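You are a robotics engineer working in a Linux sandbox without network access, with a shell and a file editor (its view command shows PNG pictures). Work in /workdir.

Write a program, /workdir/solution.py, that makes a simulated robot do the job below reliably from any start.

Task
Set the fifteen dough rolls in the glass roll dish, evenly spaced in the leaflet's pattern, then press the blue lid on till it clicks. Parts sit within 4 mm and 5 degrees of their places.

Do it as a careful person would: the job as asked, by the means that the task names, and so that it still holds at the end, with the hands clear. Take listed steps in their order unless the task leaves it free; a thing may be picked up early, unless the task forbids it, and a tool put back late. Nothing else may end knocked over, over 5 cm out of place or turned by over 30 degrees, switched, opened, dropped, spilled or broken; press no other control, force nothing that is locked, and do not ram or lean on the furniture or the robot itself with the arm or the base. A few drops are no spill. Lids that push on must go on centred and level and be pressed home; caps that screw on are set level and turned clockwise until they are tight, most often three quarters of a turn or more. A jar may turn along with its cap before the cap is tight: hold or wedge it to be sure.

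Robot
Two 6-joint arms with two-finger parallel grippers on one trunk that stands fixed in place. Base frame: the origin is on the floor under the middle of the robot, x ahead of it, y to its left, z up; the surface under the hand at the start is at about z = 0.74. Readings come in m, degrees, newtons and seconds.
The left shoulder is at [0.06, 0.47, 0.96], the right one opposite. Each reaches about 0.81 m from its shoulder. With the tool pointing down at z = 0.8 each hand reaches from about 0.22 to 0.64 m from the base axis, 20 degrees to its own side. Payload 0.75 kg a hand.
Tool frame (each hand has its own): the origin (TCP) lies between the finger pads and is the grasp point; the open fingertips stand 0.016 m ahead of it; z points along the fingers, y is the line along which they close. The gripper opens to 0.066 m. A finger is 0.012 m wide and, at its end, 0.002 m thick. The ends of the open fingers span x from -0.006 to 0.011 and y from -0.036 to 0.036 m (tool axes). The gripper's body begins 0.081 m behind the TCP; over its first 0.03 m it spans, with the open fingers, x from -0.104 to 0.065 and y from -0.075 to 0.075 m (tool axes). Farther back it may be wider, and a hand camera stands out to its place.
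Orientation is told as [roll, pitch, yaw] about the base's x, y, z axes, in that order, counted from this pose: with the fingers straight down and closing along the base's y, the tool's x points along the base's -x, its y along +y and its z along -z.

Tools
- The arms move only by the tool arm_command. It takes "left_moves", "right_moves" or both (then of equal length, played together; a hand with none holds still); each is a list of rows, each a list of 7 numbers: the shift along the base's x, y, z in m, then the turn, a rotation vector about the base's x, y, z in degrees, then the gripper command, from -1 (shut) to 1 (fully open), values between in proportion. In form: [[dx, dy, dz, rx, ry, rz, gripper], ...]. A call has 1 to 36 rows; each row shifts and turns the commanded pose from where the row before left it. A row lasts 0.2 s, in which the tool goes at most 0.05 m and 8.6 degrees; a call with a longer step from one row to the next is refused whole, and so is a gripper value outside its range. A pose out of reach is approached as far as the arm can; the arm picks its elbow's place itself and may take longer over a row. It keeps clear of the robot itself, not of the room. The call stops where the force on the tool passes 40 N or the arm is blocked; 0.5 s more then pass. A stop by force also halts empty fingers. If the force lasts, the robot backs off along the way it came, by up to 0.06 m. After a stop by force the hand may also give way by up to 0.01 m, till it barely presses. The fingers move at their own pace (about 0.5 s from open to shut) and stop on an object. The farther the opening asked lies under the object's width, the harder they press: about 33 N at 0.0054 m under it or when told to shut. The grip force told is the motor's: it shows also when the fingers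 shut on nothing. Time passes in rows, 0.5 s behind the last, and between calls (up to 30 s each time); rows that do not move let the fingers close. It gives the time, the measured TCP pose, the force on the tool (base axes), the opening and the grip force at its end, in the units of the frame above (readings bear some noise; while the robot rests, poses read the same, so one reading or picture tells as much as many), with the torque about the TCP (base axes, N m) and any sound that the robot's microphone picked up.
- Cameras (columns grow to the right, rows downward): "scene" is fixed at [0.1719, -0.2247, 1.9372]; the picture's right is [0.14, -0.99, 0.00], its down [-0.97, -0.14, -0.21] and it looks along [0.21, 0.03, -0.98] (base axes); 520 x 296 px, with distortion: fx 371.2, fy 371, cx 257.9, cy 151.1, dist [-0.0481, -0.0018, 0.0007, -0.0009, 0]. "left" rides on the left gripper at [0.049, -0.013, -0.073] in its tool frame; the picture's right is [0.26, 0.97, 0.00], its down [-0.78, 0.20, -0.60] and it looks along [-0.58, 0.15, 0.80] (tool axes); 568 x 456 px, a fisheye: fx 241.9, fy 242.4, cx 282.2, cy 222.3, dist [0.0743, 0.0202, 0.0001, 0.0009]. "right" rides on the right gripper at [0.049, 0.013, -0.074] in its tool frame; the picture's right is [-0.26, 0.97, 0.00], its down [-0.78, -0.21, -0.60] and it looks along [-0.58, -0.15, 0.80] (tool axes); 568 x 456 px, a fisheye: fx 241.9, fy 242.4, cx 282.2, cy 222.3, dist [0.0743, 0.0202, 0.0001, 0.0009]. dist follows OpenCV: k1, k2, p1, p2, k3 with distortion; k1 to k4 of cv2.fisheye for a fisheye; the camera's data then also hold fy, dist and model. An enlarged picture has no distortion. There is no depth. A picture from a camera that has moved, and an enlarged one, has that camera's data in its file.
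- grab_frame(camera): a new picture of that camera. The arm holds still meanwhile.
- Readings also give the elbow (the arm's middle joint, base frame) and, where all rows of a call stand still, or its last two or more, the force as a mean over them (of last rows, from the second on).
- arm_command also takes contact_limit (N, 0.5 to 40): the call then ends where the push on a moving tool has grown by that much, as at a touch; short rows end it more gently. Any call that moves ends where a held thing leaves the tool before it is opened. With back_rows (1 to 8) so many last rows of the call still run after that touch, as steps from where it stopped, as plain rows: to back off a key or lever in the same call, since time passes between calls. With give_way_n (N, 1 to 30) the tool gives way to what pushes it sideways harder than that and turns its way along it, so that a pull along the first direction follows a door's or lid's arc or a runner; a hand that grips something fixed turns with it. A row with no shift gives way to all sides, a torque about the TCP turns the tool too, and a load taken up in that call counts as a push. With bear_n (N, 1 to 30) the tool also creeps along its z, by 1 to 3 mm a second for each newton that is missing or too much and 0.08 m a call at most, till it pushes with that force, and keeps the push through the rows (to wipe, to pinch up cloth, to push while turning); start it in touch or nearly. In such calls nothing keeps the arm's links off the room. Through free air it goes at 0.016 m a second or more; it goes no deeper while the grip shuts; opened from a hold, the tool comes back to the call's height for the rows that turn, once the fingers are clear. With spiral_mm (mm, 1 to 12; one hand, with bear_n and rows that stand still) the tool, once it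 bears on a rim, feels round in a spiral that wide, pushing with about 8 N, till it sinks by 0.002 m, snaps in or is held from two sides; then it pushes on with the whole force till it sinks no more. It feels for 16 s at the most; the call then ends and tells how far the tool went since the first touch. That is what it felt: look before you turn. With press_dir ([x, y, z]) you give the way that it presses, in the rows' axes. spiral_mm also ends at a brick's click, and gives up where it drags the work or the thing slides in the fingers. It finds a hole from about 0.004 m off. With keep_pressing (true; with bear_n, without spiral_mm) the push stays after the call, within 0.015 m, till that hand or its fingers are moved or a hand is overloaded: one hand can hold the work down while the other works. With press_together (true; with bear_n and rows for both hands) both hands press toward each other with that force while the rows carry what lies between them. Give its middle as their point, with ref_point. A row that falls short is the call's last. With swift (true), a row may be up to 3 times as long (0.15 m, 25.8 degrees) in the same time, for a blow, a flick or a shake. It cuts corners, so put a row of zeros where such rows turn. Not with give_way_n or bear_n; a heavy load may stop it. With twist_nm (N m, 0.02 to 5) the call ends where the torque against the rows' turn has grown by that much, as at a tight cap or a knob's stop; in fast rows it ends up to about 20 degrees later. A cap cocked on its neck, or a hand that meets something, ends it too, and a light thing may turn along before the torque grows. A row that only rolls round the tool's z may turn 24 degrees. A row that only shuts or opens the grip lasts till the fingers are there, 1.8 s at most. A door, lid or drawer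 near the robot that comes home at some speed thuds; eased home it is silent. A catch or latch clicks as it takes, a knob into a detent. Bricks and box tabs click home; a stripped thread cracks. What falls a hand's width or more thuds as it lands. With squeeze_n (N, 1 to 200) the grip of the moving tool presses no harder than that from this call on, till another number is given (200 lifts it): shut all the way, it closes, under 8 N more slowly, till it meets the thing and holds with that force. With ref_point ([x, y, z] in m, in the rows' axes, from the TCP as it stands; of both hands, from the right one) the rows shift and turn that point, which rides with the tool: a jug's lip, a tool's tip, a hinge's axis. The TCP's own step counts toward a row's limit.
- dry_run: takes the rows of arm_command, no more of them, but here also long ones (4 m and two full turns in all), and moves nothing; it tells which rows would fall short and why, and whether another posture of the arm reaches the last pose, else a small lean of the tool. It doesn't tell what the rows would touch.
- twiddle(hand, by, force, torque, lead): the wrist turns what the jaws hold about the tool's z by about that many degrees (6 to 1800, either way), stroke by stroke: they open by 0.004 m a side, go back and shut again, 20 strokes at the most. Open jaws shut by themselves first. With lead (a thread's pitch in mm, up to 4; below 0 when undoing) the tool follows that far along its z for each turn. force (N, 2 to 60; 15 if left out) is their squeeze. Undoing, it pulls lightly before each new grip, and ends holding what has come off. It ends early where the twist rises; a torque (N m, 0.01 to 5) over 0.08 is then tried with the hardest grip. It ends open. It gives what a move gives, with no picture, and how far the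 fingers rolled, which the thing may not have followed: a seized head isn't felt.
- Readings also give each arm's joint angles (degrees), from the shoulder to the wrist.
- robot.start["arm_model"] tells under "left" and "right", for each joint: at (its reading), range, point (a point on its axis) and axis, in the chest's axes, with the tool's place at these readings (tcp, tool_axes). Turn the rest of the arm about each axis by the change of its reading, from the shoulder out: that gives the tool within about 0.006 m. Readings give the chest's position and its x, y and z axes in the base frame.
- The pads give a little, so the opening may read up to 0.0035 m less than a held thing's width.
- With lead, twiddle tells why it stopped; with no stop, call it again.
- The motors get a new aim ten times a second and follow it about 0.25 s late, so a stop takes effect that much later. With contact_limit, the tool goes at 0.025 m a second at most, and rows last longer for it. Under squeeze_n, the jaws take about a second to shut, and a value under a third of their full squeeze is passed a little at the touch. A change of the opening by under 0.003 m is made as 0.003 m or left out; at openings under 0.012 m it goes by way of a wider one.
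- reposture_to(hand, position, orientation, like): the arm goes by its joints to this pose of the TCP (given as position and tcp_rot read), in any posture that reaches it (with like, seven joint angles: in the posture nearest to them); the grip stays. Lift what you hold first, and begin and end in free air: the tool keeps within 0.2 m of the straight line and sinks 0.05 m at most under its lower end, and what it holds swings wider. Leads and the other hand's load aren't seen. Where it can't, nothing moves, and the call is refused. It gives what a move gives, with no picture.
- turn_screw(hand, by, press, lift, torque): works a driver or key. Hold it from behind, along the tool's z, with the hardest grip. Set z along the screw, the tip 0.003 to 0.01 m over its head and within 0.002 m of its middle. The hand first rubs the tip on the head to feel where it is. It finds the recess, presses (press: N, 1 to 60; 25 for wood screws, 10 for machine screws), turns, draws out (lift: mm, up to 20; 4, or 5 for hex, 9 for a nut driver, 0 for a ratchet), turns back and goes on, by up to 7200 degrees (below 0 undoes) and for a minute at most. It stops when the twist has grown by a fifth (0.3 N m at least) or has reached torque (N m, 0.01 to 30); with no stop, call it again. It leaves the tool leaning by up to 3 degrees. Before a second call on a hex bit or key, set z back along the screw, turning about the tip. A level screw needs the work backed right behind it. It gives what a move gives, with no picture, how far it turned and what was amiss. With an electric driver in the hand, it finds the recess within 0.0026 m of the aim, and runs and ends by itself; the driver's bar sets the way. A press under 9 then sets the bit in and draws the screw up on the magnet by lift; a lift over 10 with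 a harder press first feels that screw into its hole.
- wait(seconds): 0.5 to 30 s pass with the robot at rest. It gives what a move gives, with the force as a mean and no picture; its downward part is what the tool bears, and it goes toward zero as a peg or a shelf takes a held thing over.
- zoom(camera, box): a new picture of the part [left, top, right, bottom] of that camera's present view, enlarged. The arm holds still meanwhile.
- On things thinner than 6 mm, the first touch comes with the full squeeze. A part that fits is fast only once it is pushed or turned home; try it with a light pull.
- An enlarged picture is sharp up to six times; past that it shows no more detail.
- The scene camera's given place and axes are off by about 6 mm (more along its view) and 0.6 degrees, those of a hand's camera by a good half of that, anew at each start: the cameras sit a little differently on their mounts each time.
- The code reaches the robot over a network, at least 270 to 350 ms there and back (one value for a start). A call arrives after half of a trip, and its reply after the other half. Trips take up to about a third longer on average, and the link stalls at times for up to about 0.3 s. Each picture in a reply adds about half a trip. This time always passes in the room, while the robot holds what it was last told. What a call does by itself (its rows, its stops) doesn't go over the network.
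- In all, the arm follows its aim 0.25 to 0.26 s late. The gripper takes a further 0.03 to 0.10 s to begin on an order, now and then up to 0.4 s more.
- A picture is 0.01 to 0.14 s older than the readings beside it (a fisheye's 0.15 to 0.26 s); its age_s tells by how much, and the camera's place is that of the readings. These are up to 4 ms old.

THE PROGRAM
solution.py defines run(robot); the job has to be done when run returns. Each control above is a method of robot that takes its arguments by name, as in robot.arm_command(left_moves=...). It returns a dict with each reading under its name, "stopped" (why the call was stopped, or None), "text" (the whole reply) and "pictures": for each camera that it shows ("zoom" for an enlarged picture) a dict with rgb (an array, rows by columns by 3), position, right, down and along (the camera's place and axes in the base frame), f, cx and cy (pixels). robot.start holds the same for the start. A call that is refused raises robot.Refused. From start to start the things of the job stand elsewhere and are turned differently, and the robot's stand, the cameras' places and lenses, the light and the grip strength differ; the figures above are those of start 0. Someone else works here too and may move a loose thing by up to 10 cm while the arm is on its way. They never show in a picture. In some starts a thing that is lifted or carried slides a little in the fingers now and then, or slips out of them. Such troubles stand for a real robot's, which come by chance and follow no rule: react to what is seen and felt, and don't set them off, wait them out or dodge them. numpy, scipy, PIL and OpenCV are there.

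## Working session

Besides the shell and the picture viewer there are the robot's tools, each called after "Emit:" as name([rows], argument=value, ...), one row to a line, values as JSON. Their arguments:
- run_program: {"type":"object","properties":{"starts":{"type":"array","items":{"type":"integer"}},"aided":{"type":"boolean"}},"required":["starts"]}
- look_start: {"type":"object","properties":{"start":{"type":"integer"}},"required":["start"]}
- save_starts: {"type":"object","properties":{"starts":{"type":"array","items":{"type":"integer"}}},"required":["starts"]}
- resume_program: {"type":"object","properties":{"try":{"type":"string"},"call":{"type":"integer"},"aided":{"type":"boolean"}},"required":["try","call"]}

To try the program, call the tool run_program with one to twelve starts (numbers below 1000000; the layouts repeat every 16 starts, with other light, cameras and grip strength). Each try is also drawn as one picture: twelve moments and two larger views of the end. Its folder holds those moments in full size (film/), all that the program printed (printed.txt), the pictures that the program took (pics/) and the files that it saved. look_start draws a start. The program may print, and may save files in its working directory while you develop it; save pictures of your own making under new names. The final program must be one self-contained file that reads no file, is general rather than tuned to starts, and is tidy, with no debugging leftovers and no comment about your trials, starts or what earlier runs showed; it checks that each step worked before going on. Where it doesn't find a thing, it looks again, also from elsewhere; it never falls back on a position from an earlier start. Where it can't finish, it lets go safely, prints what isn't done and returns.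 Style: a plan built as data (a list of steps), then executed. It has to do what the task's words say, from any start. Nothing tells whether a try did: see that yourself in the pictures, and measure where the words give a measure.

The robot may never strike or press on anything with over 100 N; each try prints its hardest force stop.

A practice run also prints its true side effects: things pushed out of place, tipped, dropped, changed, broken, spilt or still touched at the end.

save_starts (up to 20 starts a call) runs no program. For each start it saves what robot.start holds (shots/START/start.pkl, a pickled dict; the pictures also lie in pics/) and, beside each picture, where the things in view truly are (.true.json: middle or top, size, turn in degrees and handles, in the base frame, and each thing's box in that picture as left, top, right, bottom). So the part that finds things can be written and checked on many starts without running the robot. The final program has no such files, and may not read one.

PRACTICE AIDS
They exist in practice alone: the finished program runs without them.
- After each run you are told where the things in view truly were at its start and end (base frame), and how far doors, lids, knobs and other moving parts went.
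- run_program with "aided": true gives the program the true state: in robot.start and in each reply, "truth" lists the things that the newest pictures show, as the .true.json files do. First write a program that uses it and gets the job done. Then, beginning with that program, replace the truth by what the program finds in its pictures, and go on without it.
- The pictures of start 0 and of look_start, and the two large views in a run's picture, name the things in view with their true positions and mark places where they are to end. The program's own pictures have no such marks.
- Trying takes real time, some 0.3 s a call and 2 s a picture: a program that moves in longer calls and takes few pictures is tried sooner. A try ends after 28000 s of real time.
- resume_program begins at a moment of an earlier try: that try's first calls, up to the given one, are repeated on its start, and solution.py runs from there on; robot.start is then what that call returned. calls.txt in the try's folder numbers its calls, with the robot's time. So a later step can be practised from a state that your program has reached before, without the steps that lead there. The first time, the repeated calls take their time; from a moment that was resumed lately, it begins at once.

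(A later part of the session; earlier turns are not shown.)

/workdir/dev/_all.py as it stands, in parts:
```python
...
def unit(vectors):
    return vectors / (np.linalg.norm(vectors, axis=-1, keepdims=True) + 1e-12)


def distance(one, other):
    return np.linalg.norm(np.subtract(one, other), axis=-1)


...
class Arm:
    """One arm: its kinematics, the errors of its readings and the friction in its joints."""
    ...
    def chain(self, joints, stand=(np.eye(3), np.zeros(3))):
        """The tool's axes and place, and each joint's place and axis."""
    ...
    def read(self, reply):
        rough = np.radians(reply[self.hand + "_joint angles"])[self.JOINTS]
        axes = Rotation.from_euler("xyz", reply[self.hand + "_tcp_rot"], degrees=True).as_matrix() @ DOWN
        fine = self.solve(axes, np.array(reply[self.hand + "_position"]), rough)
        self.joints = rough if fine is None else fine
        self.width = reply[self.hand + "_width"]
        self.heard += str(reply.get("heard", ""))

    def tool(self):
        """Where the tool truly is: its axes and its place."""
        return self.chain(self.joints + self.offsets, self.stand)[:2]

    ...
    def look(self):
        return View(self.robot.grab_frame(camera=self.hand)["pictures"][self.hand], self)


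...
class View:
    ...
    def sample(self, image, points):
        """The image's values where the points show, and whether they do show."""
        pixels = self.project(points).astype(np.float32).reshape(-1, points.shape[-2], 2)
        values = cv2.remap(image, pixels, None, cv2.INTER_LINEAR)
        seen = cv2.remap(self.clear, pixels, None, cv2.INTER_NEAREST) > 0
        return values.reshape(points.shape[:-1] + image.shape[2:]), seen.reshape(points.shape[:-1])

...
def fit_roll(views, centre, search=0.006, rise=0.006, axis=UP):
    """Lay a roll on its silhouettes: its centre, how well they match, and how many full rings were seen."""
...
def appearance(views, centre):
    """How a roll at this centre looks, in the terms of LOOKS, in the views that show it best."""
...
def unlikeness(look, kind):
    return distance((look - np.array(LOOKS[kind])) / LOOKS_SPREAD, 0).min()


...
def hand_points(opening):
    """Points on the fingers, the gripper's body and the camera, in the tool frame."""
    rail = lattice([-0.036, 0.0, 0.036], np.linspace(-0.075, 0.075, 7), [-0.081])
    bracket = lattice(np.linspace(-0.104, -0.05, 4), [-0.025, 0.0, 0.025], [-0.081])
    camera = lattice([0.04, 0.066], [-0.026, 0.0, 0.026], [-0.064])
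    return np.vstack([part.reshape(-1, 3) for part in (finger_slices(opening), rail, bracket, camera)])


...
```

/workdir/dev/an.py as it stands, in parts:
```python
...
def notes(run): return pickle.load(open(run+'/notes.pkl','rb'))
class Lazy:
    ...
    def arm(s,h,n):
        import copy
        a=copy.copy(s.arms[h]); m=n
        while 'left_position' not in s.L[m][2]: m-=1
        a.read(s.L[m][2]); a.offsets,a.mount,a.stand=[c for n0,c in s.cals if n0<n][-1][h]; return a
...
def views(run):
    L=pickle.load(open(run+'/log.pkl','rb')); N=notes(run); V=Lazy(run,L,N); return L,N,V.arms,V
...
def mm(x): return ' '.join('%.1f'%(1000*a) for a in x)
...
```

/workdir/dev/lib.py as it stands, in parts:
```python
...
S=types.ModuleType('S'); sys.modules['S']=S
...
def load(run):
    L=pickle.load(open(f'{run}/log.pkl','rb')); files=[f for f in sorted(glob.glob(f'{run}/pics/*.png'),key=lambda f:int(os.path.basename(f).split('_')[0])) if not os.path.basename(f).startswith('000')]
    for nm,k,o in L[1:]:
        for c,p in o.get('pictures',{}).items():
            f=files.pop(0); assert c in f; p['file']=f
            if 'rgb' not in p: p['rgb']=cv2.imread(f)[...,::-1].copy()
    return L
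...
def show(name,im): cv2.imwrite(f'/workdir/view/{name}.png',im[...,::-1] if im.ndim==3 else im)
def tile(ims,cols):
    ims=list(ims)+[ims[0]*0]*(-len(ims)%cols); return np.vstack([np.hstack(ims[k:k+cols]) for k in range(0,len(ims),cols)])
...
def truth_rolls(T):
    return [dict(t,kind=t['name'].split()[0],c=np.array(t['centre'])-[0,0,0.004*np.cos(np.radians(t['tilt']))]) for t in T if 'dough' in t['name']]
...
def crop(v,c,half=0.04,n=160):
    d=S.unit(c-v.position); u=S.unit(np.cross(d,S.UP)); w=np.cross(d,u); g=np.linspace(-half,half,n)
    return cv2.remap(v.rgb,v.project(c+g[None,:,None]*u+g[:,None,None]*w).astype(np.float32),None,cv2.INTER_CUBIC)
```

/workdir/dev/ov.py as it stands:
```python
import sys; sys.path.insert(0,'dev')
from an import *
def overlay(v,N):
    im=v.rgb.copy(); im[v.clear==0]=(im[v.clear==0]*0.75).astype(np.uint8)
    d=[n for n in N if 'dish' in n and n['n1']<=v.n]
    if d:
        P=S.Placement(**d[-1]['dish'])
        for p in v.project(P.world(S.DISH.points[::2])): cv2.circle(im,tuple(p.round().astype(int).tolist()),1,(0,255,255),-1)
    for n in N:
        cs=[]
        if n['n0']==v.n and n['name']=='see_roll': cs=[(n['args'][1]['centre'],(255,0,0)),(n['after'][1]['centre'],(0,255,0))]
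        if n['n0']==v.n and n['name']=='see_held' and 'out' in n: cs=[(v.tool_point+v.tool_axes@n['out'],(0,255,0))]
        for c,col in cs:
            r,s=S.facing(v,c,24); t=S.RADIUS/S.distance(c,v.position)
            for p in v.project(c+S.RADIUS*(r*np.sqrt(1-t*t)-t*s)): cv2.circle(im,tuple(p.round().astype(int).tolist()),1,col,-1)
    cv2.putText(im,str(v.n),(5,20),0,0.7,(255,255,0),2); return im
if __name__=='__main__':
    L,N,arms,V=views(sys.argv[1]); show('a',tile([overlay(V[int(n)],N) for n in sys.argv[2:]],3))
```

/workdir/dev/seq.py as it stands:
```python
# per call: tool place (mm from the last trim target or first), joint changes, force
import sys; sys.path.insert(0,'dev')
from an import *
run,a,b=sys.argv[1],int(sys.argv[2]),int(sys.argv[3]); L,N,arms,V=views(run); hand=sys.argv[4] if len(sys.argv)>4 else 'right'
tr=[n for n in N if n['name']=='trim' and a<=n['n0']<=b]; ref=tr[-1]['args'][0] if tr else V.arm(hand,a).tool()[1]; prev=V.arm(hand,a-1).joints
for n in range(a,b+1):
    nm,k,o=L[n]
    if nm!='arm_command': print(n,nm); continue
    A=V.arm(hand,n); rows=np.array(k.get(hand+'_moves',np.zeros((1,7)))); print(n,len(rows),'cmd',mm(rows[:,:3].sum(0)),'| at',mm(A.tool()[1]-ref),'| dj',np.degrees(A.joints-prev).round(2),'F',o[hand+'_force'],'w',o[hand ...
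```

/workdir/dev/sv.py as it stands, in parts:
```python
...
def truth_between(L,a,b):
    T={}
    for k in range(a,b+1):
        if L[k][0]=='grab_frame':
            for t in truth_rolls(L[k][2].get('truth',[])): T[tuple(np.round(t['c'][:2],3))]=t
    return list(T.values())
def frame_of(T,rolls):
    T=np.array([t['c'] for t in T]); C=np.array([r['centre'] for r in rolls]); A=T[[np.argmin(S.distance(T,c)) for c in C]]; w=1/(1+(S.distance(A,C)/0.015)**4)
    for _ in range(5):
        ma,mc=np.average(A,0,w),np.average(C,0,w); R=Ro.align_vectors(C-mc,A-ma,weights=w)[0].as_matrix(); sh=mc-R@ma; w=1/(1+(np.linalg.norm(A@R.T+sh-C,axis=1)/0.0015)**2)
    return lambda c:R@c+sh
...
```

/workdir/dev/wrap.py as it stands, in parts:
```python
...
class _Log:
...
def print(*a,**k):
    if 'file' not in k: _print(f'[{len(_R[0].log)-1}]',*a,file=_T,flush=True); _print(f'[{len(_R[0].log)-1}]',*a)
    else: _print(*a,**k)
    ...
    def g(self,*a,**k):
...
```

```bash
cd /workdir && grep -l "out of reach" runs/0*/trace.txt; cat > dev/body.py <<'E'
import sys; sys.path.insert(0,'dev')
from an import *
def gap(A):
    ax,p,orig,_=A.chain(A.joints); P=p+S.hand_points(A.width)@ax.T
    b,a=P[:,0]-.18,P[:,2]-.833; g=np.where((b>0)&(a>0),np.hypot(b,a),np.maximum(b,a)); return g.min(),P[g.argmin()],orig
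rows=[]
for run in sorted(glob.glob('runs/01[123]_*')):
    L=pickle.load(open(run+'/log.pkl','rb')); rb=types.SimpleNamespace(start=L[0][2]); arms={h:S.Arm(rb,h) for h in('left','right')}
    for n,(nm,k,o) in enumerate(L):
        if nm!='arm_command': continue
        h='right' if 'right_moves' in k else 'left'
        if o[h+'_position'][0]>0.36 and 'body' not in o['text']: continue
        A=arms[h]; A.read(o); g,P,orig=gap(A); rows.append((g,'body' in o['text'],run[5:],n,h,P.round(3),orig[3].round(3),orig[5].round(3),np.degrees(A.joints).round()))
rows.sort(key=lambda r:r[0])
for r in rows:
    if r[1]: print('BLOCK',*r)
seen=set()
for r in rows[:1500]:
    if not r[1] and (r[2],r[3]//15) not in seen and len(seen)<14: seen.add((r[2],r[3]//15)); print(*r)
print(); seen=set()
for r in sorted(rows,key=lambda r:-abs(r[8][0])):
    if not r[1] and (r[2],r[3]//15) not in seen and len(seen)<12: seen.add((r[2],r[3]//15)); print(*r)
E
timeout 550 python3 dev/body.py
```

```text
runs/013_start86/trace.txt
BLOCK -0.009666249375525626 True 013_start86 928 right [0.148 0.044 0.823] [ 0.156 -0.056  1.031] [ 0.221 -0.     0.89 ] [ 77.  44.  76. -30.  73. -45.]
BLOCK -0.0018880791325308621 True 013_start86 985 right [ 0.178 -0.068  0.831] [ 0.14  -0.101  1.05 ] [ 0.204 -0.048  0.899] [ 78.  35.  93. -33.  65. -26.]
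BLOCK 0.0006435194666875033 True 013_start86 983 right [ 0.181 -0.073  0.832] [ 0.149 -0.115  1.064] [ 0.206 -0.054  0.908] [ 76.  31.  96. -27.  60. -31.]
BLOCK 0.0007088339998515547 True 013_start86 872 right [0.181 0.076 0.819] [ 0.169 -0.026  1.018] [0.248 0.037 0.894] [ 76.  52.  61. -37.  77. -50.]
BLOCK 0.0007459783903590866 True 013_start86 874 right [0.181 0.076 0.819] [ 0.169 -0.026  1.017] [0.248 0.037 0.894] [ 76.  52.  61. -37.  77. -50.]
BLOCK 0.01386767310759262 True 013_start86 817 right [0.193 0.024 0.838] [ 0.167 -0.001  0.996] [0.25  0.06  0.889] [ 77.  61.  47. -41.  87. -48.]
BLOCK 0.014094524098637384 True 013_start86 816 right [0.193 0.024 0.838] [ 0.167 -0.001  0.996] [0.251 0.06  0.889] [ 77.  60.  47. -41.  87. -48.]
BLOCK 0.01498199560008252 True 013_start86 815 right [0.193 0.025 0.841] [ 0.167 -0.001  0.998] [0.251 0.06  0.891] [ 77.  60.  47. -41.  87. -48.]
BLOCK 0.015171031022017974 True 013_start86 814 right [0.193 0.025 0.841] [ 0.167 -0.001  0.998] [0.251 0.06  0.891] [ 77.  60.  47. -41.  87. -48.]
0.0033969180172054064 False 013_start89 150 right [0.182 0.119 0.835] [ 0.237 -0.012  0.964] [0.256 0.133 0.848] [ 69.  67.  40.  26.  48. -52.]
0.003675824030628161 False 013_start94 667 right [0.167 0.082 0.837] [ 0.206 -0.025  1.001] [0.247 0.089 0.863] [72. 56. 56. -2. 52. -0.]
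0.0039443615997609704 False 013_start94 417 right [0.167 0.083 0.837] [ 0.206 -0.027  1.002] [0.247 0.089 0.863] [72. 56. 56. -2. 51. -0.]
0.004123705414689982 False 012_start59 280 right [0.184 0.08  0.829] [ 0.226 -0.012  0.982] [0.249 0.124 0.86 ] [ 70.  64.  43.  17.  52. -43.]
0.004677886291574611 False 011_start57 168 right [0.184 0.117 0.836] [ 0.239 -0.012  0.964] [0.258 0.132 0.848] [ 69.  67.  39.  27.  50. -52.]
0.004714007567473089 False 011_start62 504 right [0.172 0.084 0.838] [ 0.211 -0.025  1.001] [0.252 0.091 0.864] [71. 57. 54. -2. 52. -1.]
0.004791366308793248 False 013_start94 514 right [0.183 0.048 0.837] [ 0.221 -0.032  1.002] [0.255 0.083 0.863] [ 70.  56.  57.   5.  53. 154.]
0.005190695838635517 False 012_start48 118 right [0.161 0.055 0.838] [ 0.201 -0.034  1.008] [0.237 0.078 0.865] [ 72.  54.  61.  -0.  51. -12.]
0.005410559823193982 False 013_start89 149 right [0.184 0.119 0.837] [ 0.238 -0.012  0.965] [0.257 0.132 0.85 ] [ 69.  67.  40.  26.  49. -51.]
0.005769159961491632 False 013_start94 576 right [0.167 0.079 0.839] [ 0.207 -0.027  1.003] [0.247 0.086 0.864] [72. 56. 57. -2. 52. -0.]
0.00580215971514686 False 011_start62 461 right [0.174 0.082 0.839] [ 0.212 -0.027  1.002] [0.254 0.088 0.864] [71. 56. 56. -2. 52. -0.]
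0.0059362571284540255 False 013_start94 323 right [0.167 0.08  0.839] [ 0.207 -0.027  1.003] [0.247 0.087 0.865] [72. 56. 57. -2. 52. -1.]
0.006076720592801177 False 013_start89 744 right [0.169 0.07  0.839] [ 0.212 -0.029  1.003] [0.25  0.08  0.862] [71. 56. 57. -1. 55. -2.]
0.006089686728779964 False 011_start57 586 right [0.168 0.07  0.839] [ 0.211 -0.029  1.003] [0.249 0.079 0.862] [71. 56. 57. -1. 55. -2.]

0.007268115513560263 False 013_start86 986 right [ 0.186 -0.058  0.836] [ 0.146 -0.099  1.055] [ 0.213 -0.041  0.905] [ 77.  35.  92. -33.  64. -28.]
0.015208657822632726 False 013_start86 812 right [0.195 0.103 0.812] [ 0.168 -0.001  1.   ] [0.251 0.06  0.893] [ 77.  60.  47. -40.  87. -48.]
0.07021712203119572 False 013_start94 939 right [0.231 0.117 0.881] [ 0.186 -0.016  1.05 ] [0.272 0.099 0.945] [ 75.  53.  49. -35.  60.  73.]
0.021456329791739503 False 013_start86 990 right [0.169 0.038 0.854] [ 0.163 -0.101  1.059] [ 0.234 -0.029  0.909] [ 74.  34.  90. -34.  56. -32.]
0.05605116307764868 False 013_start94 947 right [0.236 0.114 0.808] [ 0.192 -0.011  0.99 ] [0.277 0.098 0.871] [ 74.  60.  50. -37.  55.  76.]
0.0076529971958790854 False 013_start94 1047 right [0.165 0.101 0.841] [ 0.202 -0.02   1.002] [0.245 0.094 0.866] [73. 57. 53. -5. 54. 12.]
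0.03160962241452895 False 013_start94 776 right [0.205 0.105 0.852] [ 0.198 -0.03   1.065] [0.238 0.088 0.941] [73. 49. 54. -2. 62.  0.]
0.031745493395964865 False 013_start94 816 right [0.208 0.109 0.848] [ 0.204 -0.009  1.056] [0.241 0.1   0.943] [73. 57. 38. -2. 77.  0.]
0.03189733119263812 False 013_start94 254 right [0.208 0.11  0.848] [ 0.198 -0.03   1.066] [0.238 0.089 0.943] [73. 49. 54. -1. 62. -0.]
0.03212812555750904 False 013_start94 570 right [0.205 0.106 0.853] [ 0.197 -0.031  1.066] [0.238 0.088 0.942] [73. 49. 54. -2. 62.  0.]
0.033625766375179694 False 013_start94 655 right [0.209 0.11  0.851] [ 0.198 -0.03   1.067] [0.238 0.089 0.945] [73. 49. 53. -2. 62.  0.]
0.03363850084401986 False 013_start94 199 right [0.209 0.112 0.851] [ 0.198 -0.029  1.067] [0.238 0.09  0.945] [73. 49. 53. -2. 62.  0.]
```

```bash
cd /workdir && python3 dev/an.py runs/013_start94 415 436 | cut -c1-170; python3 dev/an.py runs/013_start94 825 862 | cut -c1-170; python3 dev/seq.py runs/013_start94 850 859 right | cut -c1-170
```

```text
  418-427 leave right [11. -9. 51.] -> [ 0.408 -0.033  0.759] 
    420-420 see_held 2.0 -0.0 6.2 
    420-420 see_dish 352.6 -153.1 795.4 94.12 
      421-422 trim r err -0.4 -0.6 -1.5 
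      423-423 trim r err -0.8 0.2 0.4 
    424-424 see_held 1.9 -0.0 6.2 
      424-424 trim r err -0.7 0.3 0.4 
    428-428 see_roll rye moved -0.6 -0.2 0.0 
428-428 carry_to_place  
428-435 set_aside  !! the left hand has lost its hold
  428-435 take left rye [0.246 0.277 0.766] [  5.   5. -46.] !! the left hand has lost its hold
430-435 close_in  !! the left hand has lost its hold
    431-431 see_roll rye moved -2.7 2.0 0.0 
      432-432 trim l err 0.9 0.3 -0.9 
    433-433 see_roll rye moved -1.3 0.5 0.0 
      434-434 trim l err 0.5 0.3 1.7 
435-436 put_down  
436-436 uncover_dish  
436-488 survey  
    825-825 see_held -1.0 -0.0 6.2 
    825-825 see_dish 352.5 -153.0 793.9 94.11 
      826-826 trim r err -0.7 -0.0 3.1 
      827-828 trim r err -0.9 0.3 -0.2 
    829-829 see_held -1.3 -0.0 6.5 
      829-830 trim r err -0.1 -0.2 -0.7 
    834-834 see_roll rye moved 0.0 -0.7 0.0 
834-855 set_aside  !! the left arm was stopped: stopped in row 3 (right hand): the held thing left the tool; the commanded pose is now the measured one
  834-843 take left poppy [0.622 0.183 0.763] [-10. -17.  13.] 
836-842 close_in  
    837-837 see_roll poppy moved -1.1 0.5 -0.0 
      838-838 trim l err 0.4 0.7 -1.8 
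    839-839 see_roll poppy moved -0.3 -0.1 -0.0 
      840-841 trim l err -0.9 0.7 -0.9 
843-855 pass_on  !! the left arm was stopped: stopped in row 3 (right hand): the held thing left the tool; the commanded pose is now the measured one
847-853 close_in  
    848-848 see_roll poppy moved 4.5 6.7 -2.5 
      849-849 trim r err -0.6 -0.1 -0.8 
    850-850 see_roll poppy moved 2.0 0.8 -1.3 
      851-852 trim r err 0.8 0.1 -1.5 
855-859 put_down  !! the right hand has lost its hold
856-859 put_on_board  !! the right hand has lost its hold
  857-859 leave right [13. -5. 71.] -> [0.256 0.105 0.766] !! the right hand has lost its hold
    859-859 see_held  !! the right hand has lost its hold
859-860 put_down  
860-860 uncover_dish  
860-912 survey  
850 grab_frame
851 6 cmd 1.8 39.1 0.2 | at -0.6 -2.8 -1.1 | dj [ 4.13  3.15 -6.11  3.19 -3.6   1.23] F [-6.1, -5.5, 3.2] w 0.0658 
852 3 cmd 0.6 2.8 0.0 | at 0.8 0.1 -1.5 | dj [ 0.19  0.52 -0.82  0.18 -0.08  0.04] F [-5.6, -5.1, 2.1] w 0.0658 
853 2 cmd 0.0 0.0 0.0 | at -0.2 1.4 -1.5 | dj [ 0.1   0.13 -0.3  -0.36  0.06  0.16] F [-5.5, -5.3, 2.0] w 0.0405 
854 1 cmd 0.0 0.0 0.0 | at -0.1 1.5 -1.6 | dj [-0.01  0.03 -0.06 -0.03 -0.02  0.05] F [-4.3, -3.6, 1.3] w 0.0398 
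855 1 cmd 0.0 0.0 0.0 | at 1.6 1.7 -0.9 | dj [-0.03  0.05 -0.14  0.31 -0.07 -0.22] F [-0.5, -1.2, -0.8] w 0.0206 stopped in row 3 (right hand): the held thing left the to
856 1 cmd 0.0 0.0 0.0 | at 1.4 1.8 -0.9 | dj [ 0.03 -0.04  0.03 -0.01 -0.06  0.06] F [-0.5, -0.9, 0.0] w 0.0 
857 19 cmd 1.5 -218.0 33.2 | at -7.4 -219.1 29.4 | dj [  -1.23  -27.56   -5.25 -121.84    6.32   93.83] F [-4.9, -3.2, -1.4] w 0.0 
858 36 cmd -148.5 327.1 -97.7 | at -148.9 102.8 -72.0 | dj [  34.31   36.43  -40.35    0.51   -7.43 -127.23] F [-4.7, -13.8, -0.4] w 0.0 
859 grab_frame
```

```bash
cd /workdir && python3 dev/seq.py runs/013_start94 430 436 left | cut -c1-170; python3 dev/seq.py runs/013_start94 841 856 left | cut -c1-170; python3 - <<'E'
import sys; sys.path.insert(0,'dev')
from sv import *
L=pickle.load(open('runs/013_start94/log.pkl','rb'))
for n in 431,433,439,837,839,848,850:
    if 'truth' in L[n][2]: print(n,[(t['kind'],t['c'].round(3).tolist(),t['tilt']) for t in truth_rolls(L[n][2]['truth']) if (n<500 and S.distance(t['c'],[.25,.277,.766])<.06) or (n>500 and t['kind']=='poppy' and (t['c'][2]>.8 or t['c'][0]>.6))])
print(L[435][2]['text']); print(L[854][2]['text'][:300])
E
python3 dev/ov.py runs/013_start94 431 433 837 839 848 850
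```

```text
430 16 cmd -75.3 -238.2 -143.8 | at 3.2 -4.2 85.7 | dj [ 53.38  19.46  10.28  -0.35 -22.38   7.76] F [-3.4, 4.2, 0.9] w 0.0563 
431 grab_frame
432 6 cmd -4.8 9.6 -48.6 | at 2.2 -0.2 39.1 | dj [-0.79  6.93  3.14  0.45 -9.76 -0.96] F [0.8, -0.6, 4.0] w 0.0563 
433 grab_frame
434 6 cmd -2.5 0.1 -36.7 | at 0.5 0.3 1.7 | dj [ 0.41  6.56  1.37 -0.58 -8.04  0.44] F [1.5, -1.3, 3.4] w 0.0563 
435 2 cmd 0.0 0.0 0.0 | at 0.2 1.8 0.2 | dj [-0.01  0.29  0.09 -0.37 -0.08  0.3 ] F [1.2, -1.1, 1.4] w 0.0 
436 2 cmd 0.0 0.0 0.0 | at -0.3 1.6 0.1 | dj [-0.05  0.01  0.03  0.36 -0.03 -0.35] F [0.2, 0.4, 1.4] w 0.0554 
841 3 cmd -2.7 0.1 -3.8 | at 217.3 187.2 -155.6 | dj [ 0.07  0.28  0.12  0.03  0.15 -0.13] F [-2.0, 0.5, 1.9] w 0.0559 
842 2 cmd 0.0 0.0 0.0 | at 215.0 187.1 -157.4 | dj [ 0.08 -0.02  0.32  0.08  0.13  0.12] F [-7.8, 3.5, 2.6] w 0.0375 
843 8 cmd 4.8 -1.0 105.7 | at 215.9 186.8 -77.8 | dj [ 0.07 -6.32 -3.57 -0.4  10.01 -0.01] F [2.5, -0.7, -5.9] w 0.0363 
844 15 cmd -237.3 -37.8 61.5 | at -13.4 149.9 7.7 | dj [ 17.86 -28.72  32.04  -1.25  13.97   5.31] F [7.4, -8.4, -2.7] w 0.0363 
845 20 cmd 9.9 -127.9 -20.6 | at -5.6 11.5 4.8 | dj [  -6.67   15.68   18.51  121.54   -6.77 -101.75] F [-5.6, 3.9, 3.9] w 0.0363 
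846 1 cmd 0.0 0.0 0.0 | at -5.1 10.8 5.1 | dj [ 0.04  0.16 -0.23  0.13  0.11 -0.1 ] F [-2.6, 2.6, 2.1] w 0.0363 
847 1 cmd 0.0 0.0 0.0 | at -5.1 10.7 5.1 | dj [ 0.01  0.01 -0.02  0.01 -0.01  0.  ] F [-2.6, 2.1, 2.0] w 0.0363 
848 grab_frame
849 1 cmd 0.0 0.0 0.0 | at -5.0 10.6 5.1 | dj [ 0.    0.02 -0.04 -0.01 -0.01  0.02] F [-2.4, 2.0, 2.5] w 0.0363 
850 grab_frame
851 1 cmd 0.0 0.0 0.0 | at -4.9 10.6 5.0 | dj [-0.01  0.02 -0.02 -0.01  0.01  0.  ] F [-2.4, 2.9, 2.1] w 0.0363 
852 1 cmd 0.0 0.0 0.0 | at -4.9 10.5 5.0 | dj [ 0.01  0.01 -0.02  0.01 -0.01  0.  ] F [-1.9, 1.3, 1.7] w 0.0363 
853 1 cmd 0.0 0.0 0.0 | at -4.0 11.2 5.4 | dj [-0.12  0.04 -0.    0.12  0.2  -0.18] F [-2.0, 1.6, 2.7] w 0.0372 
854 2 cmd 0.0 0.0 0.0 | at -3.9 11.2 5.4 | dj [-0.01  0.01 -0.02 -0.01 -0.    0.01] F [-0.7, 0.4, 0.9] w 0.0659 
855 23 cmd -76.3 488.6 78.9 | at -3.7 63.8 2.7 | dj [-5.97 -3.13  7.92 -3.44  5.4  -2.2 ] F [-1.2, 0.0, -1.0] w 0.0659 stopped in row 3 (right hand): the held thing left 
856 23 cmd -77.0 434.9 79.0 | at -83.2 500.1 72.6 | dj [ -38.42  -52.38   10.01 -118.09    5.43   53.53] F [2.7, 0.3, -4.4] w 0.0659 
431 [('rye', [0.255, 0.277, 0.766], 0)]
433 []
439 []
837 [('poppy', [0.631, 0.182, 0.762], 180)]
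839 [('poppy', [0.631, 0.182, 0.762], 180)]
848 [('poppy', [0.406, -0.004, 0.933], 98)]
850 [('poppy', [0.406, -0.004, 0.933], 98)]
time_s: 1031.8
left_position: [0.2485, 0.2731, 0.7746]
left_tcp_rot: [0.1, 3.4, -46.8]
left_force: [1.2, -1.1, 1.4]
left_mean force: [0.15, 0.02, 1.66]
left_moment: [0.09, 0.17, 0.02]
left_width: 0.0
left_gripper_force: 20.5
left_joint angles: [46.4, 15.0, 0.0, 135.1, -0.2, 33.2, -0.3]
left_elbow: [0.1529, 0.3721, 1.2338]
right_position: [0.3276, -0.5076, 1.0108]
right_tcp_rot: [-1.6, -3.5, 1.9]
right_force: [2.2, -0.6, -1.9]
right_mean force: [1.9, -0.13, -2.08]
right_moment: [0.04, -0.09, 0.0]
right_width: 0.0511
right_gripper_force: 0.0
right_joint angles: [-7.3, -18.3, 0.0, 118.6, -1.0, 76.1, -9.0]
right_elbow: [0.0231, -0.4652, 1.264]
left joints allow a turn about the tool's z of: [170.0, -170.0]
chest position: [0.0001, -0.0001, 0.9598]
chest axes: [[1.0, 0.0, 0.0], [0.0, 1.0, 0.0], [0.0, 0.0, 1.0]]
time_s: 1946.9
left_position: [0.4046, 0.0138, 0.9219]
left_tcp_rot: [-87.0, -1.6, 3.5]
left_force: [-0.7, 0.4, 0.9]
left_mean force: [-0.44, 0.86, 1.43]
left_moment: [-0.05, -0.01, -0.11]
left_width: 0.0659
left_gripper_force: 0.1
left_joint angles: [37.7, 37.1, 0.0, 103.2, 122.3, 62.6, -58.9]
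left
```

View /workdir/view/a.png

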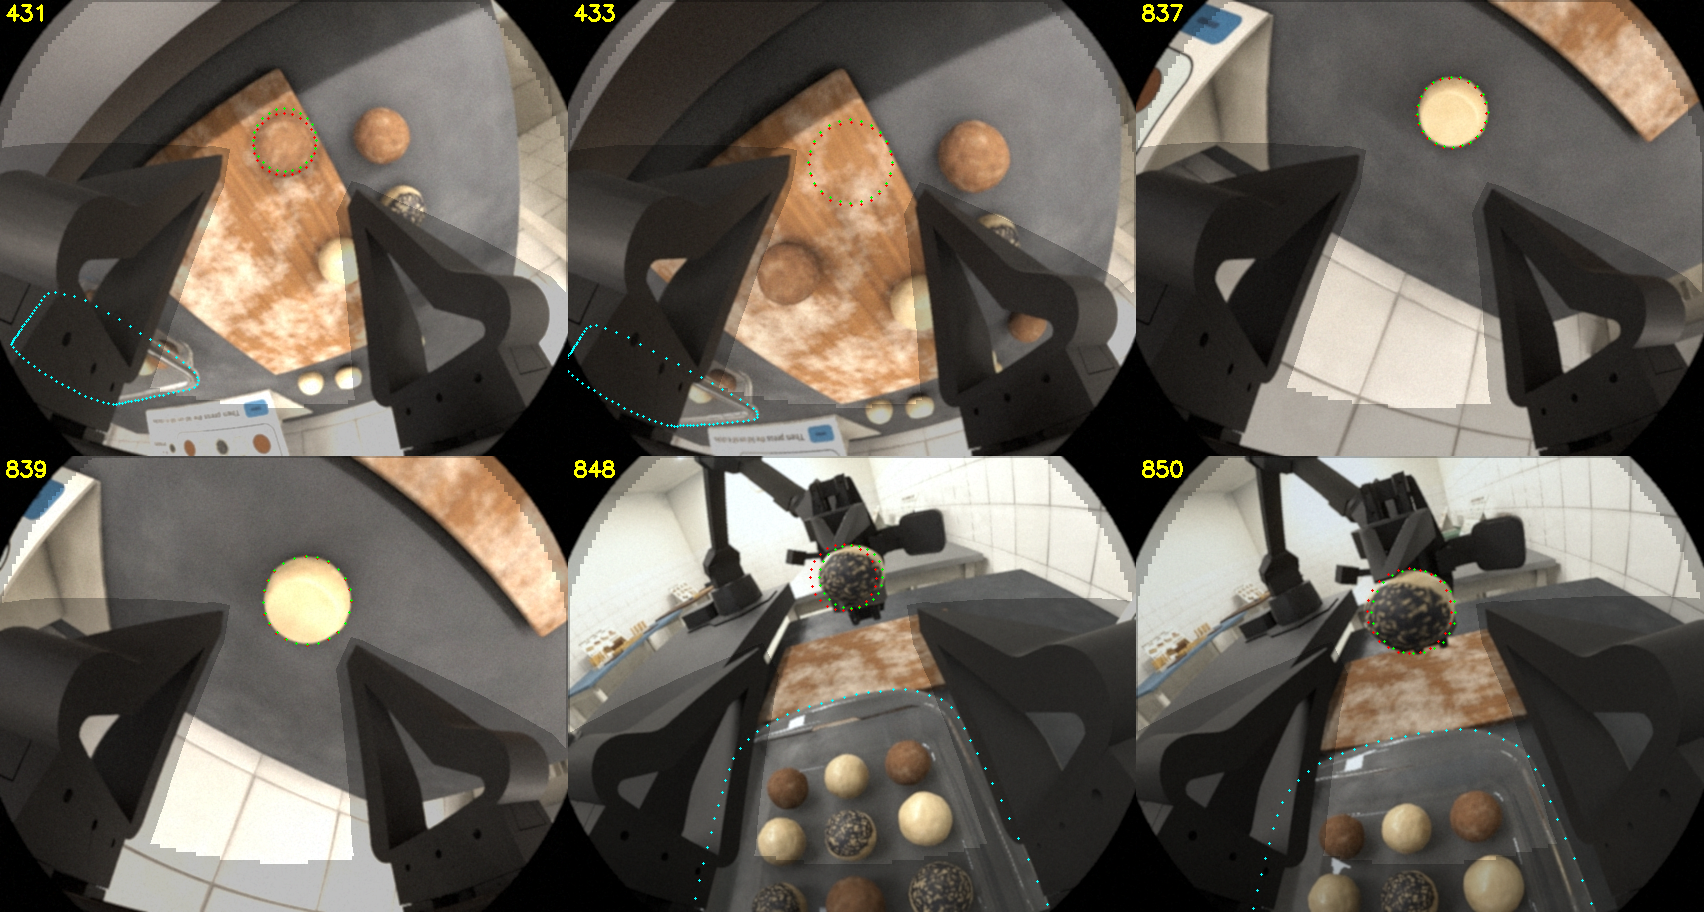

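```bash
cd /workdir && cat > dev/po.py <<'E'
import sys; sys.path.insert(0,'dev')
from sv import *
for run in sys.argv[1:]:
    N=notes(run)
    if not any(n['name']=='pass_on' for n in N): continue
    L,N,arms,V=views(run)
    for n in N:
        if n['name']!='pass_on': continue
        g=n['args'][0]; r='left' if g=='right' else 'right'; a,b=n['n0'],n['n1']
        sq=[k for k in range(a,b+1) if 'squeeze_n' in L[k][1]]
        if not sq: print(run,n.get('trouble')); continue
        k=sq[0]; W=[L[j][2][r+'_width'] for j in range(k,min(k+5,len(L))) if L[j][0]=='arm_command']
        A,G=V.arm(r,k),V.arm(g,k); ax,p=A.tool(); gx,gp=G.tool()
        held=[m['out'] for m in N if m['name']=='see_held' and m['n0']>b and 'out' in m][:1]
        sr=[m for m in N if m['name']=='see_roll' and a<m['n0']<b]
        est=sr[-1]['after'][1]['centre']
        print(run[5:],k,g,'giver w',L[k-1][2][g+'_width'],'recv',W,'| est in recv',mm((est-p)@ax),'in giver',mm((est-gp)@gx),'| later held',[mm(h) for h in held],'axis in recv',(sr[-1]['after'][1]['axis']@ax).round(2),'dt',round(L[k+2][2]['time_s']-L[k+1][2]['time_s'],1),n.get('trouble','')[:20])
E
timeout 500 python3 dev/po.py runs/011_* runs/012_* runs/013_*; python3 - <<'E'
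import pickle,numpy as np,glob
for run in ['runs/012_start48','runs/012_start60','runs/013_start94']:
    L=pickle.load(open(run+'/log.pkl','rb'))
    print([ (o['left_width'] if 'left_moves' in k else o['right_width']) for nm,k,o in L if k.get('squeeze_n')==3])
E
```

```text
011_start53 717 left giver w 0.0372 recv [0.0422, 0.0369, 0.0372, 0.0372, 0.0372] | est in recv 2.9 -0.3 8.7 in giver 1.8 -0.5 5.3 | later held ['2.0 0.0 7.1'] axis in recv [-0.18  0.02 -0.98] dt 5.4 
011_start57 842 left giver w 0.0394 recv [0.0422, 0.0377, 0.0374, 0.0374, 0.0374] | est in recv 1.4 0.1 8.7 in giver 0.5 2.2 5.3 | later held ['1.8 0.0 8.1'] axis in recv [-0.4  -0.01 -0.92] dt 5.5 
011_start62 657 left giver w 0.0386 recv [0.0393, 0.0372, 0.0372, 0.0372, 0.0372] | est in recv 1.5 -1.3 9.0 in giver -0.1 1.1 0.1 | later held ['-0.2 0.0 6.9'] axis in recv [ 0.23  0.01 -0.97] dt 5.5 
013_start80 335 right giver w 0.0381 recv [0.0422, 0.0374, 0.036, 0.036, 0.036] | est in recv -0.3 0.8 8.7 in giver 1.8 -3.3 7.4 | later held ['1.9 -0.0 8.2'] axis in recv [ 0.36 -0.39 -0.85] dt 5.5 
013_start83 351 right giver w 0.0364 recv [0.0388, 0.0386, 0.0386, 0.0384, 0.0384] | est in recv 2.5 0.2 8.9 in giver 1.0 -2.3 7.3 | later held ['3.6 -0.0 9.3'] axis in recv [-0.09  0.02 -1.  ] dt 5.5 
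013_start86 439 right giver w 0.0395 recv [0.0388, 0.0384, 0.0384, 0.0384, 0.0384] | est in recv 2.0 0.9 8.9 in giver 0.8 -2.5 5.8 | later held ['3.2 0.0 9.7'] axis in recv [ 0.43 -0.69 -0.58] dt 5.5 
013_start87 364 right giver w 0.038 recv [0.0428, 0.0359, 0.0359, 0.0359, 0.0359] | est in recv 1.8 0.3 8.6 in giver 2.9 -0.5 7.5 | later held ['1.7 -0.0 8.2'] axis in recv [ 0.44 -0.67 -0.59] dt 5.5 
013_start89 344 right giver w 0.0383 recv [0.0418, 0.0383, 0.0387, 0.0387, 0.0387] | est in recv 1.6 0.3 8.2 in giver 1.7 -3.1 2.7 | later held ['-1.1 0.0 5.4'] axis in recv [-0.29  0.48 -0.83] dt 5.4 
013_start89 895 left giver w 0.0374 recv [0.0428, 0.0385, 0.0385, 0.0385, 0.0385] | est in recv 2.3 -0.8 9.2 in giver 0.7 2.2 3.3 | later held ['2.4 -0.0 8.3'] axis in recv [ 0.37  0.06 -0.93] dt 5.4 
013_start92 845 left giver w 0.0389 recv [0.0411, 0.0385, 0.0385, 0.0385, 0.0385] | est in recv 1.2 -0.1 8.2 in giver -2.9 0.9 6.3 | later held ['0.5 -0.0 9.0'] axis in recv [-0.01  0.07 -1.  ] dt 5.5 
013_start93 973 left giver w 0.0365 recv [0.0423, 0.0362, 0.036, 0.036, 0.036] | est in recv 0.2 0.7 9.3 in giver 1.2 3.4 11.8 | later held ['2.0 0.0 8.3'] axis in recv [ 0.34 -0.02 -0.94] dt 5.4 
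013_start94 853 left giver w 0.0363 recv [0.0405, 0.0398, 0.0206, 0.0, 0.0] | est in recv 2.4 0.3 8.1 in giver -4.0 4.5 1.7 | later held ['3.7 -0.0 9.0'] axis in recv [-0.11 -0.03 -0.99] dt 2.0 the left arm was sto
013_start94 1081 left giver w 0.0386 recv [0.0428, 0.0384, 0.037, 0.037, 0.037] | est in recv 1.0 1.3 10.9 in giver -1.0 1.8 4.1 | later held ['1.6 -0.0 7.7'] axis in recv [ 0.1 -0.  -1. ] dt 5.5 
[0.0378, 0.0364, 0.04, 0.0371, 0.0367, 0.0378, 0.0374, 0.0353, 0.0392, 0.0382, 0.0367, 0.0382, 0.0371, 0.0367, 0.0353, 0.0356, 0.0364, 0.0371, 0.0371, 0.0378, 0.04, 0.041, 0.0371]
[0.0374, 0.0406, 0.0381, 0.0409, 0.0388, 0.0367, 0.0378, 0.0381, 0.0392, 0.0374, 0.0406, 0.0378, 0.0371, 0.0371, 0.0353, 0.0378, 0.0367, 0.0364, 0.0371, 0.0406, 0.0364, 0.0385, 0.0388, 0.0367, 0.0403, 0.0388, 0.0409]
[0.0398, 0.0379, 0.0385, 0.0377, 0.0367, 0.0372, 0.0393, 0.04, 0.0375, 0.0386, 0.0384, 0.0391, 0.0, 0.0391, 0.0398, 0.0377, 0.04, 0.0405, 0.0386, 0.0377, 0.0393, 0.0407, 0.0374, 0.0388, 0.0388, 0.0391, 0.04, 0.0402, 0.0398, 0.0385, 0.0375, 0.0405, 0.0391, 0.0371, 0.0403, 0.0377, 0.0378, 0.0396, 0.0428, 0.0371, 0.0409]
```

```bash
cd /workdir && cat > dev/tp.py <<'E'
# see_roll events against the truth: was the roll really there, and what did the program say
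import sys; sys.path.insert(0,'dev')
from sv import *
for run in sys.argv[1:]:
    L=pickle.load(open(run+'/log.pkl','rb')); N=notes(run); f=None; k=0; prev=None
    for n in N:
        if n['name']=='survey' and 'trouble' not in n: T0=truth_between(L,n['n0'],n['n1']); f=frame_of(T0,n['scene']['rolls'])
        if n['name'] in('take','pass_on'): k=0; ph=n['name']
        if n['name']=='leave': ph='leave'
        if n['name']!='see_roll' or ph=='pass_on': continue
        k+=1; c=n['args'][1]['centre']; T=truth_rolls(L[n['n0']][2].get('truth',[]))
        d=[(S.distance(f(t['c'])[:2],c[:2]),t) for t in T if t['kind']==n['args'][1]['kind']]; dm=min([x[0] for x in d]+[9])
        if 'trouble' in n or .012<dm: 
            if dm==9 and 'trouble' not in n and not T: tag='(no truth)'
            else: tag=''
            print(run[5:],n['n0'],ph,k,n['args'][1]['kind'],c.round(3),'nearest true %.0f mm'%(1000*dm),'SAID GONE' if 'trouble' in n else 'accepted',tag)
E
timeout 550 python3 dev/tp.py runs/011_* runs/012_* runs/013_* > /tmp/tp.txt; grep -c . /tmp/tp.txt; grep GONE /tmp/tp.txt; grep accepted /tmp/tp.txt | awk '{print $(NF-2)}' | sort -n | uniq -c | head -20
```

```text
17
011_start62 724 take 1 poppy [0.264 0.111 0.766] nearest true 1 mm SAID GONE 
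012_start48 160 take 1 poppy [0.434 0.072 0.766] nearest true 1 mm SAID GONE 
012_start55 124 take 2 white [0.426 0.007 0.766] nearest true 74 mm SAID GONE 
012_start58 76 take 2 poppy [0.313 0.052 0.766] nearest true 2 mm SAID GONE 
012_start59 77 take 1 white [ 0.53  -0.137  0.753] nearest true 50 mm SAID GONE 
012_start61 181 take 2 white [0.382 0.071 0.766] nearest true 67 mm SAID GONE 
013_start80 114 take 1 rye [0.247 0.099 0.766] nearest true 60 mm SAID GONE 
013_start83 478 take 1 rye [0.278 0.159 0.766] nearest true 78 mm SAID GONE 
013_start86 146 take 1 white [0.29  0.08  0.766] nearest true 72 mm SAID GONE 
013_start86 929 take 1 rye [0.315 0.019 0.774] nearest true 4 mm SAID GONE 
013_start87 475 leave 3 poppy [ 0.296 -0.248  0.758] nearest true 0 mm SAID GONE 
013_start87 603 take 1 poppy [0.259 0.025 0.766] nearest true 2 mm SAID GONE 
013_start93 164 take 2 poppy [ 0.537 -0.102  0.753] nearest true 61 mm SAID GONE 
013_start93 509 take 2 poppy [0.326 0.057 0.766] nearest true 5 mm SAID GONE 
013_start93 563 take 1 poppy [0.323 0.052 0.766] nearest true 1 mm SAID GONE 
013_start93 1044 take 2 poppy [0.285 0.051 0.766] nearest true 2 mm SAID GONE 
      1 76
```

```bash
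cd /workdir && cat > dev/fa.py <<'E'
import sys; sys.path.insert(0,'dev')
from sv import *
cases=[('011_start62',724),('012_start48',160),('012_start58',76),('013_start87',475),('013_start87',603),('013_start93',509),('013_start93',563),('013_start93',1044),('013_start94',431),('013_start94',433),('013_start86',929)]
ims=[]
for run,k in cases:
    L,N,arms,V=views('runs/'+run); n=[n for n in N if n['name']=='see_roll' and n['n0']==k][0]; r=n['args'][1]; v=V[k]; a=n['args'][2:]
    c,m,_=S.fit_roll([v],r['centre'],*(a or (0.008,0.0002)),r['axis']); look=S.appearance([v],c)
    print(run,k,a,'moved',mm(c-r['centre']),'match %.3f'%m,'look',look.round(2),'unlike %.1f'%S.unlikeness(look,r['kind']))
    im=crop(v,r['centre'],0.045,300)
    d=S.unit(r['centre']-v.position); u=S.unit(np.cross(d,S.UP)); w=np.cross(d,u); p=np.array([(c-r['centre'])@u,(c-r['centre'])@w])/0.045*150+150
    for t in np.linspace(0,6.28,25): cv2.circle(im,(int(p[0]+74*np.cos(t)),int(p[1]+74*np.sin(t))),1,(0,255,0),-1)
    cv2.putText(im,f'{run[4:]} {k}',(3,15),0,0.5,(255,255,0),1); ims.append(im)
show('a',tile(ims,4))
E
timeout 500 python3 dev/fa.py
```

```text
011_start62 724 [0.008, 0.0002] moved 2.2 5.4 -0.0 match 0.174 look [-0.13  0.06  0.08  0.12] unlike 1.8
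012_start48 160 [0.008, 0.0002] moved 5.8 3.9 0.0 match 0.149 look [0.16 0.06 0.07 0.13] unlike 1.4
012_start58 76 [0.005, 0.0001] moved -0.7 -1.8 -0.0 match 0.123 look [-0.1   0.05  0.05  0.16] unlike 3.0
013_start87 475 [] moved -6.3 1.6 -0.0 match 0.104 look [-0.1   0.04  0.05  0.12] unlike 1.7
013_start87 603 [0.008, 0.0002] moved 3.2 1.6 -0.0 match 0.103 look [-0.02  0.05  0.07  0.12] unlike 1.2
013_start93 509 [0.005, 0.0001] moved -3.3 -3.6 -0.0 match 0.205 look [-0.04  0.   -0.01  0.15] unlike 3.2
013_start93 563 [0.008, 0.0002] moved 2.6 4.4 -0.0 match 0.171 look [0.08 0.03 0.03 0.13] unlike 1.8
013_start93 1044 [0.005, 0.0001] moved -1.2 0.8 -0.0 match 0.119 look [-0.09  0.03  0.01  0.15] unlike 2.8
013_start94 431 [0.008, 0.0002] moved -2.7 2.0 0.0 match 0.111 look [0.13 0.24 0.26 0.03] unlike 0.6
013_start94 433 [0.005, 0.0001] moved -1.3 0.5 0.0 match 0.125 look [0.21 0.23 0.27 0.03] unlike 1.2
013_start86 929 [0.008, 0.0002] moved 0.0 0.0 0.0 match 0.000 look [9. 9. 9. 9.] unlike 440.1
```

View /workdir/view/a.png

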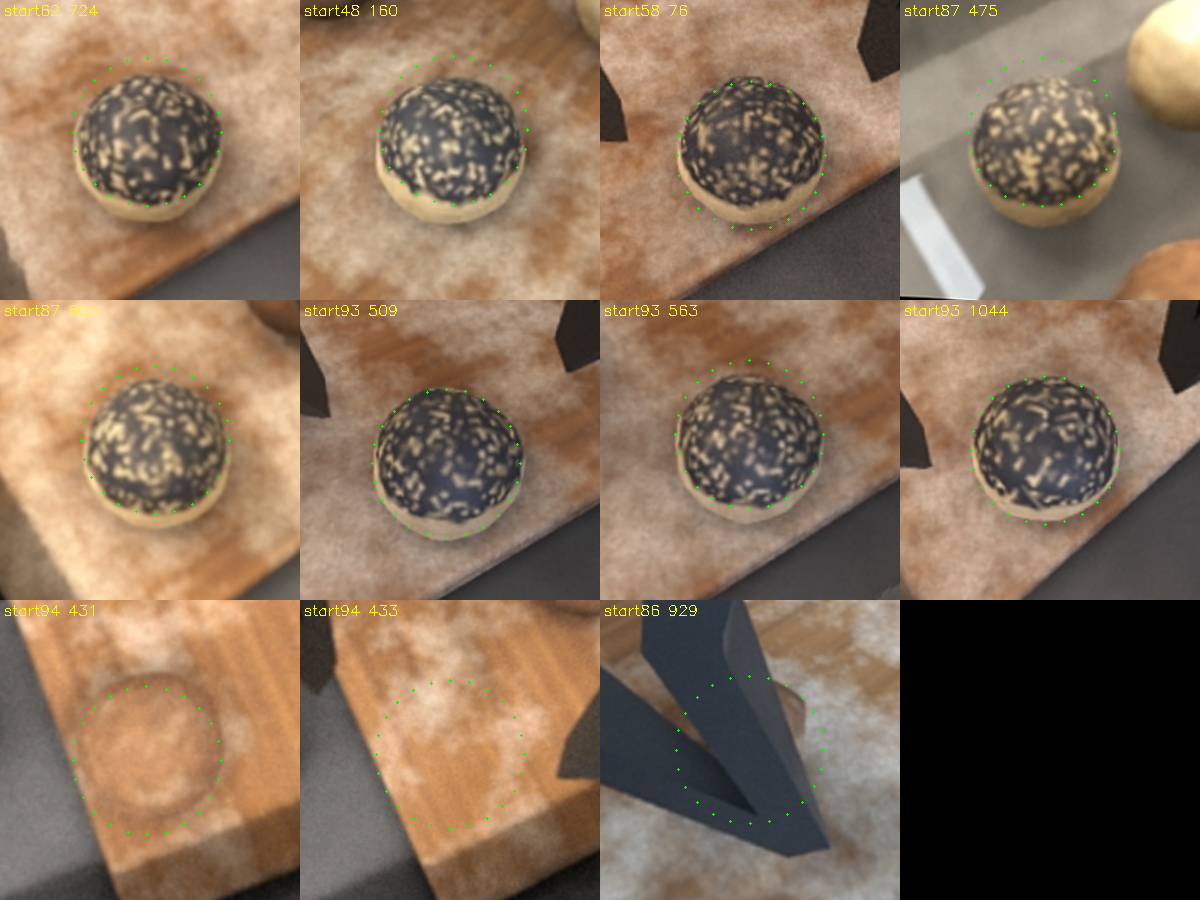

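```bash
cd /workdir && cat > dev/pp.py <<'E'
# collect the single views of poppy rolls with their true centres
import sys; sys.path.insert(0,'dev')
from sv import *
out=[]
for run in sorted(glob.glob('runs/01[23]_*')):
    if run.endswith('86'): continue
    L,N,arms,V=views(run); ph=''
    for n in N:
        if n['name']=='survey' and 'trouble' not in n: f=frame_of(truth_between(L,n['n0'],n['n1']),n['scene']['rolls'])
        if n['name'] in('take','pass_on','leave'): ph=n['name']
        if n['name']!='see_roll' or ph=='pass_on' or n['args'][1]['kind']!='poppy': continue
        r=n['args'][1]; T=[t for t in truth_rolls(L[n['n0']][2].get('truth',[])) if S.distance(f(t['c']),r['centre'])<.012 and not t['tilt']]
        if T: out.append((run,n['n0'],ph,r['centre'],f(T[0]['c']),n['args'][2:]))
pickle.dump(out,open('dev/poppy.pkl','wb')); print(len(out))
# tone against height, on the camera's side of the roll
import collections
prof=[]; hs=np.arange(-10,13,1.)*1e-3; cur=None
for run,k,ph,c0,ct,a in out[::4]:
    if run!=cur: L,N,arms,V=views(run); cur=run
    v=V[k]; d=v.position-ct; az=np.arctan2(d[1],d[0])+np.linspace(-.6,.6,15); el=np.degrees(np.arctan2(d[2],np.hypot(*d[:2])))
    if el>55: continue
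    P=ct+np.stack([np.sqrt(S.RADIUS**2-hs[:,None]**2)*np.cos(az),np.sqrt(S.RADIUS**2-hs[:,None]**2)*np.sin(az),hs[:,None]+0*az],-1)
    t,seen=v.sample(v.tone,P)
    if seen.all(): p=(t[...,0]-t[...,2]).mean(1); prof.append(p)
prof=np.array(prof); print(len(prof)); print(np.c_[hs*1000,prof.mean(0),prof.std(0)].round(2).T)
E
timeout 550 python3 dev/pp.py
```

```text
442
6
[[-10.    -9.    -8.    -7.    -6.    -5.    -4.    -3.    -2.    -1.     0.     1.     2.     3.     4.     5.     6.     7.     8.     9.    10.    11.    12.  ]
 [  0.38   0.39   0.39   0.4    0.41   0.42   0.43   0.44   0.44   0.45   0.45   0.45   0.45   0.44   0.43   0.42   0.39   0.34   0.27   0.21   0.19   0.19   0.19]
 [  0.11   0.11   0.11   0.1    0.1    0.1    0.09   0.09   0.09   0.09   0.09   0.08   0.08   0.08   0.07   0.07   0.06   0.07   0.08   0.08   0.08   0.09   0.1 ]]
```

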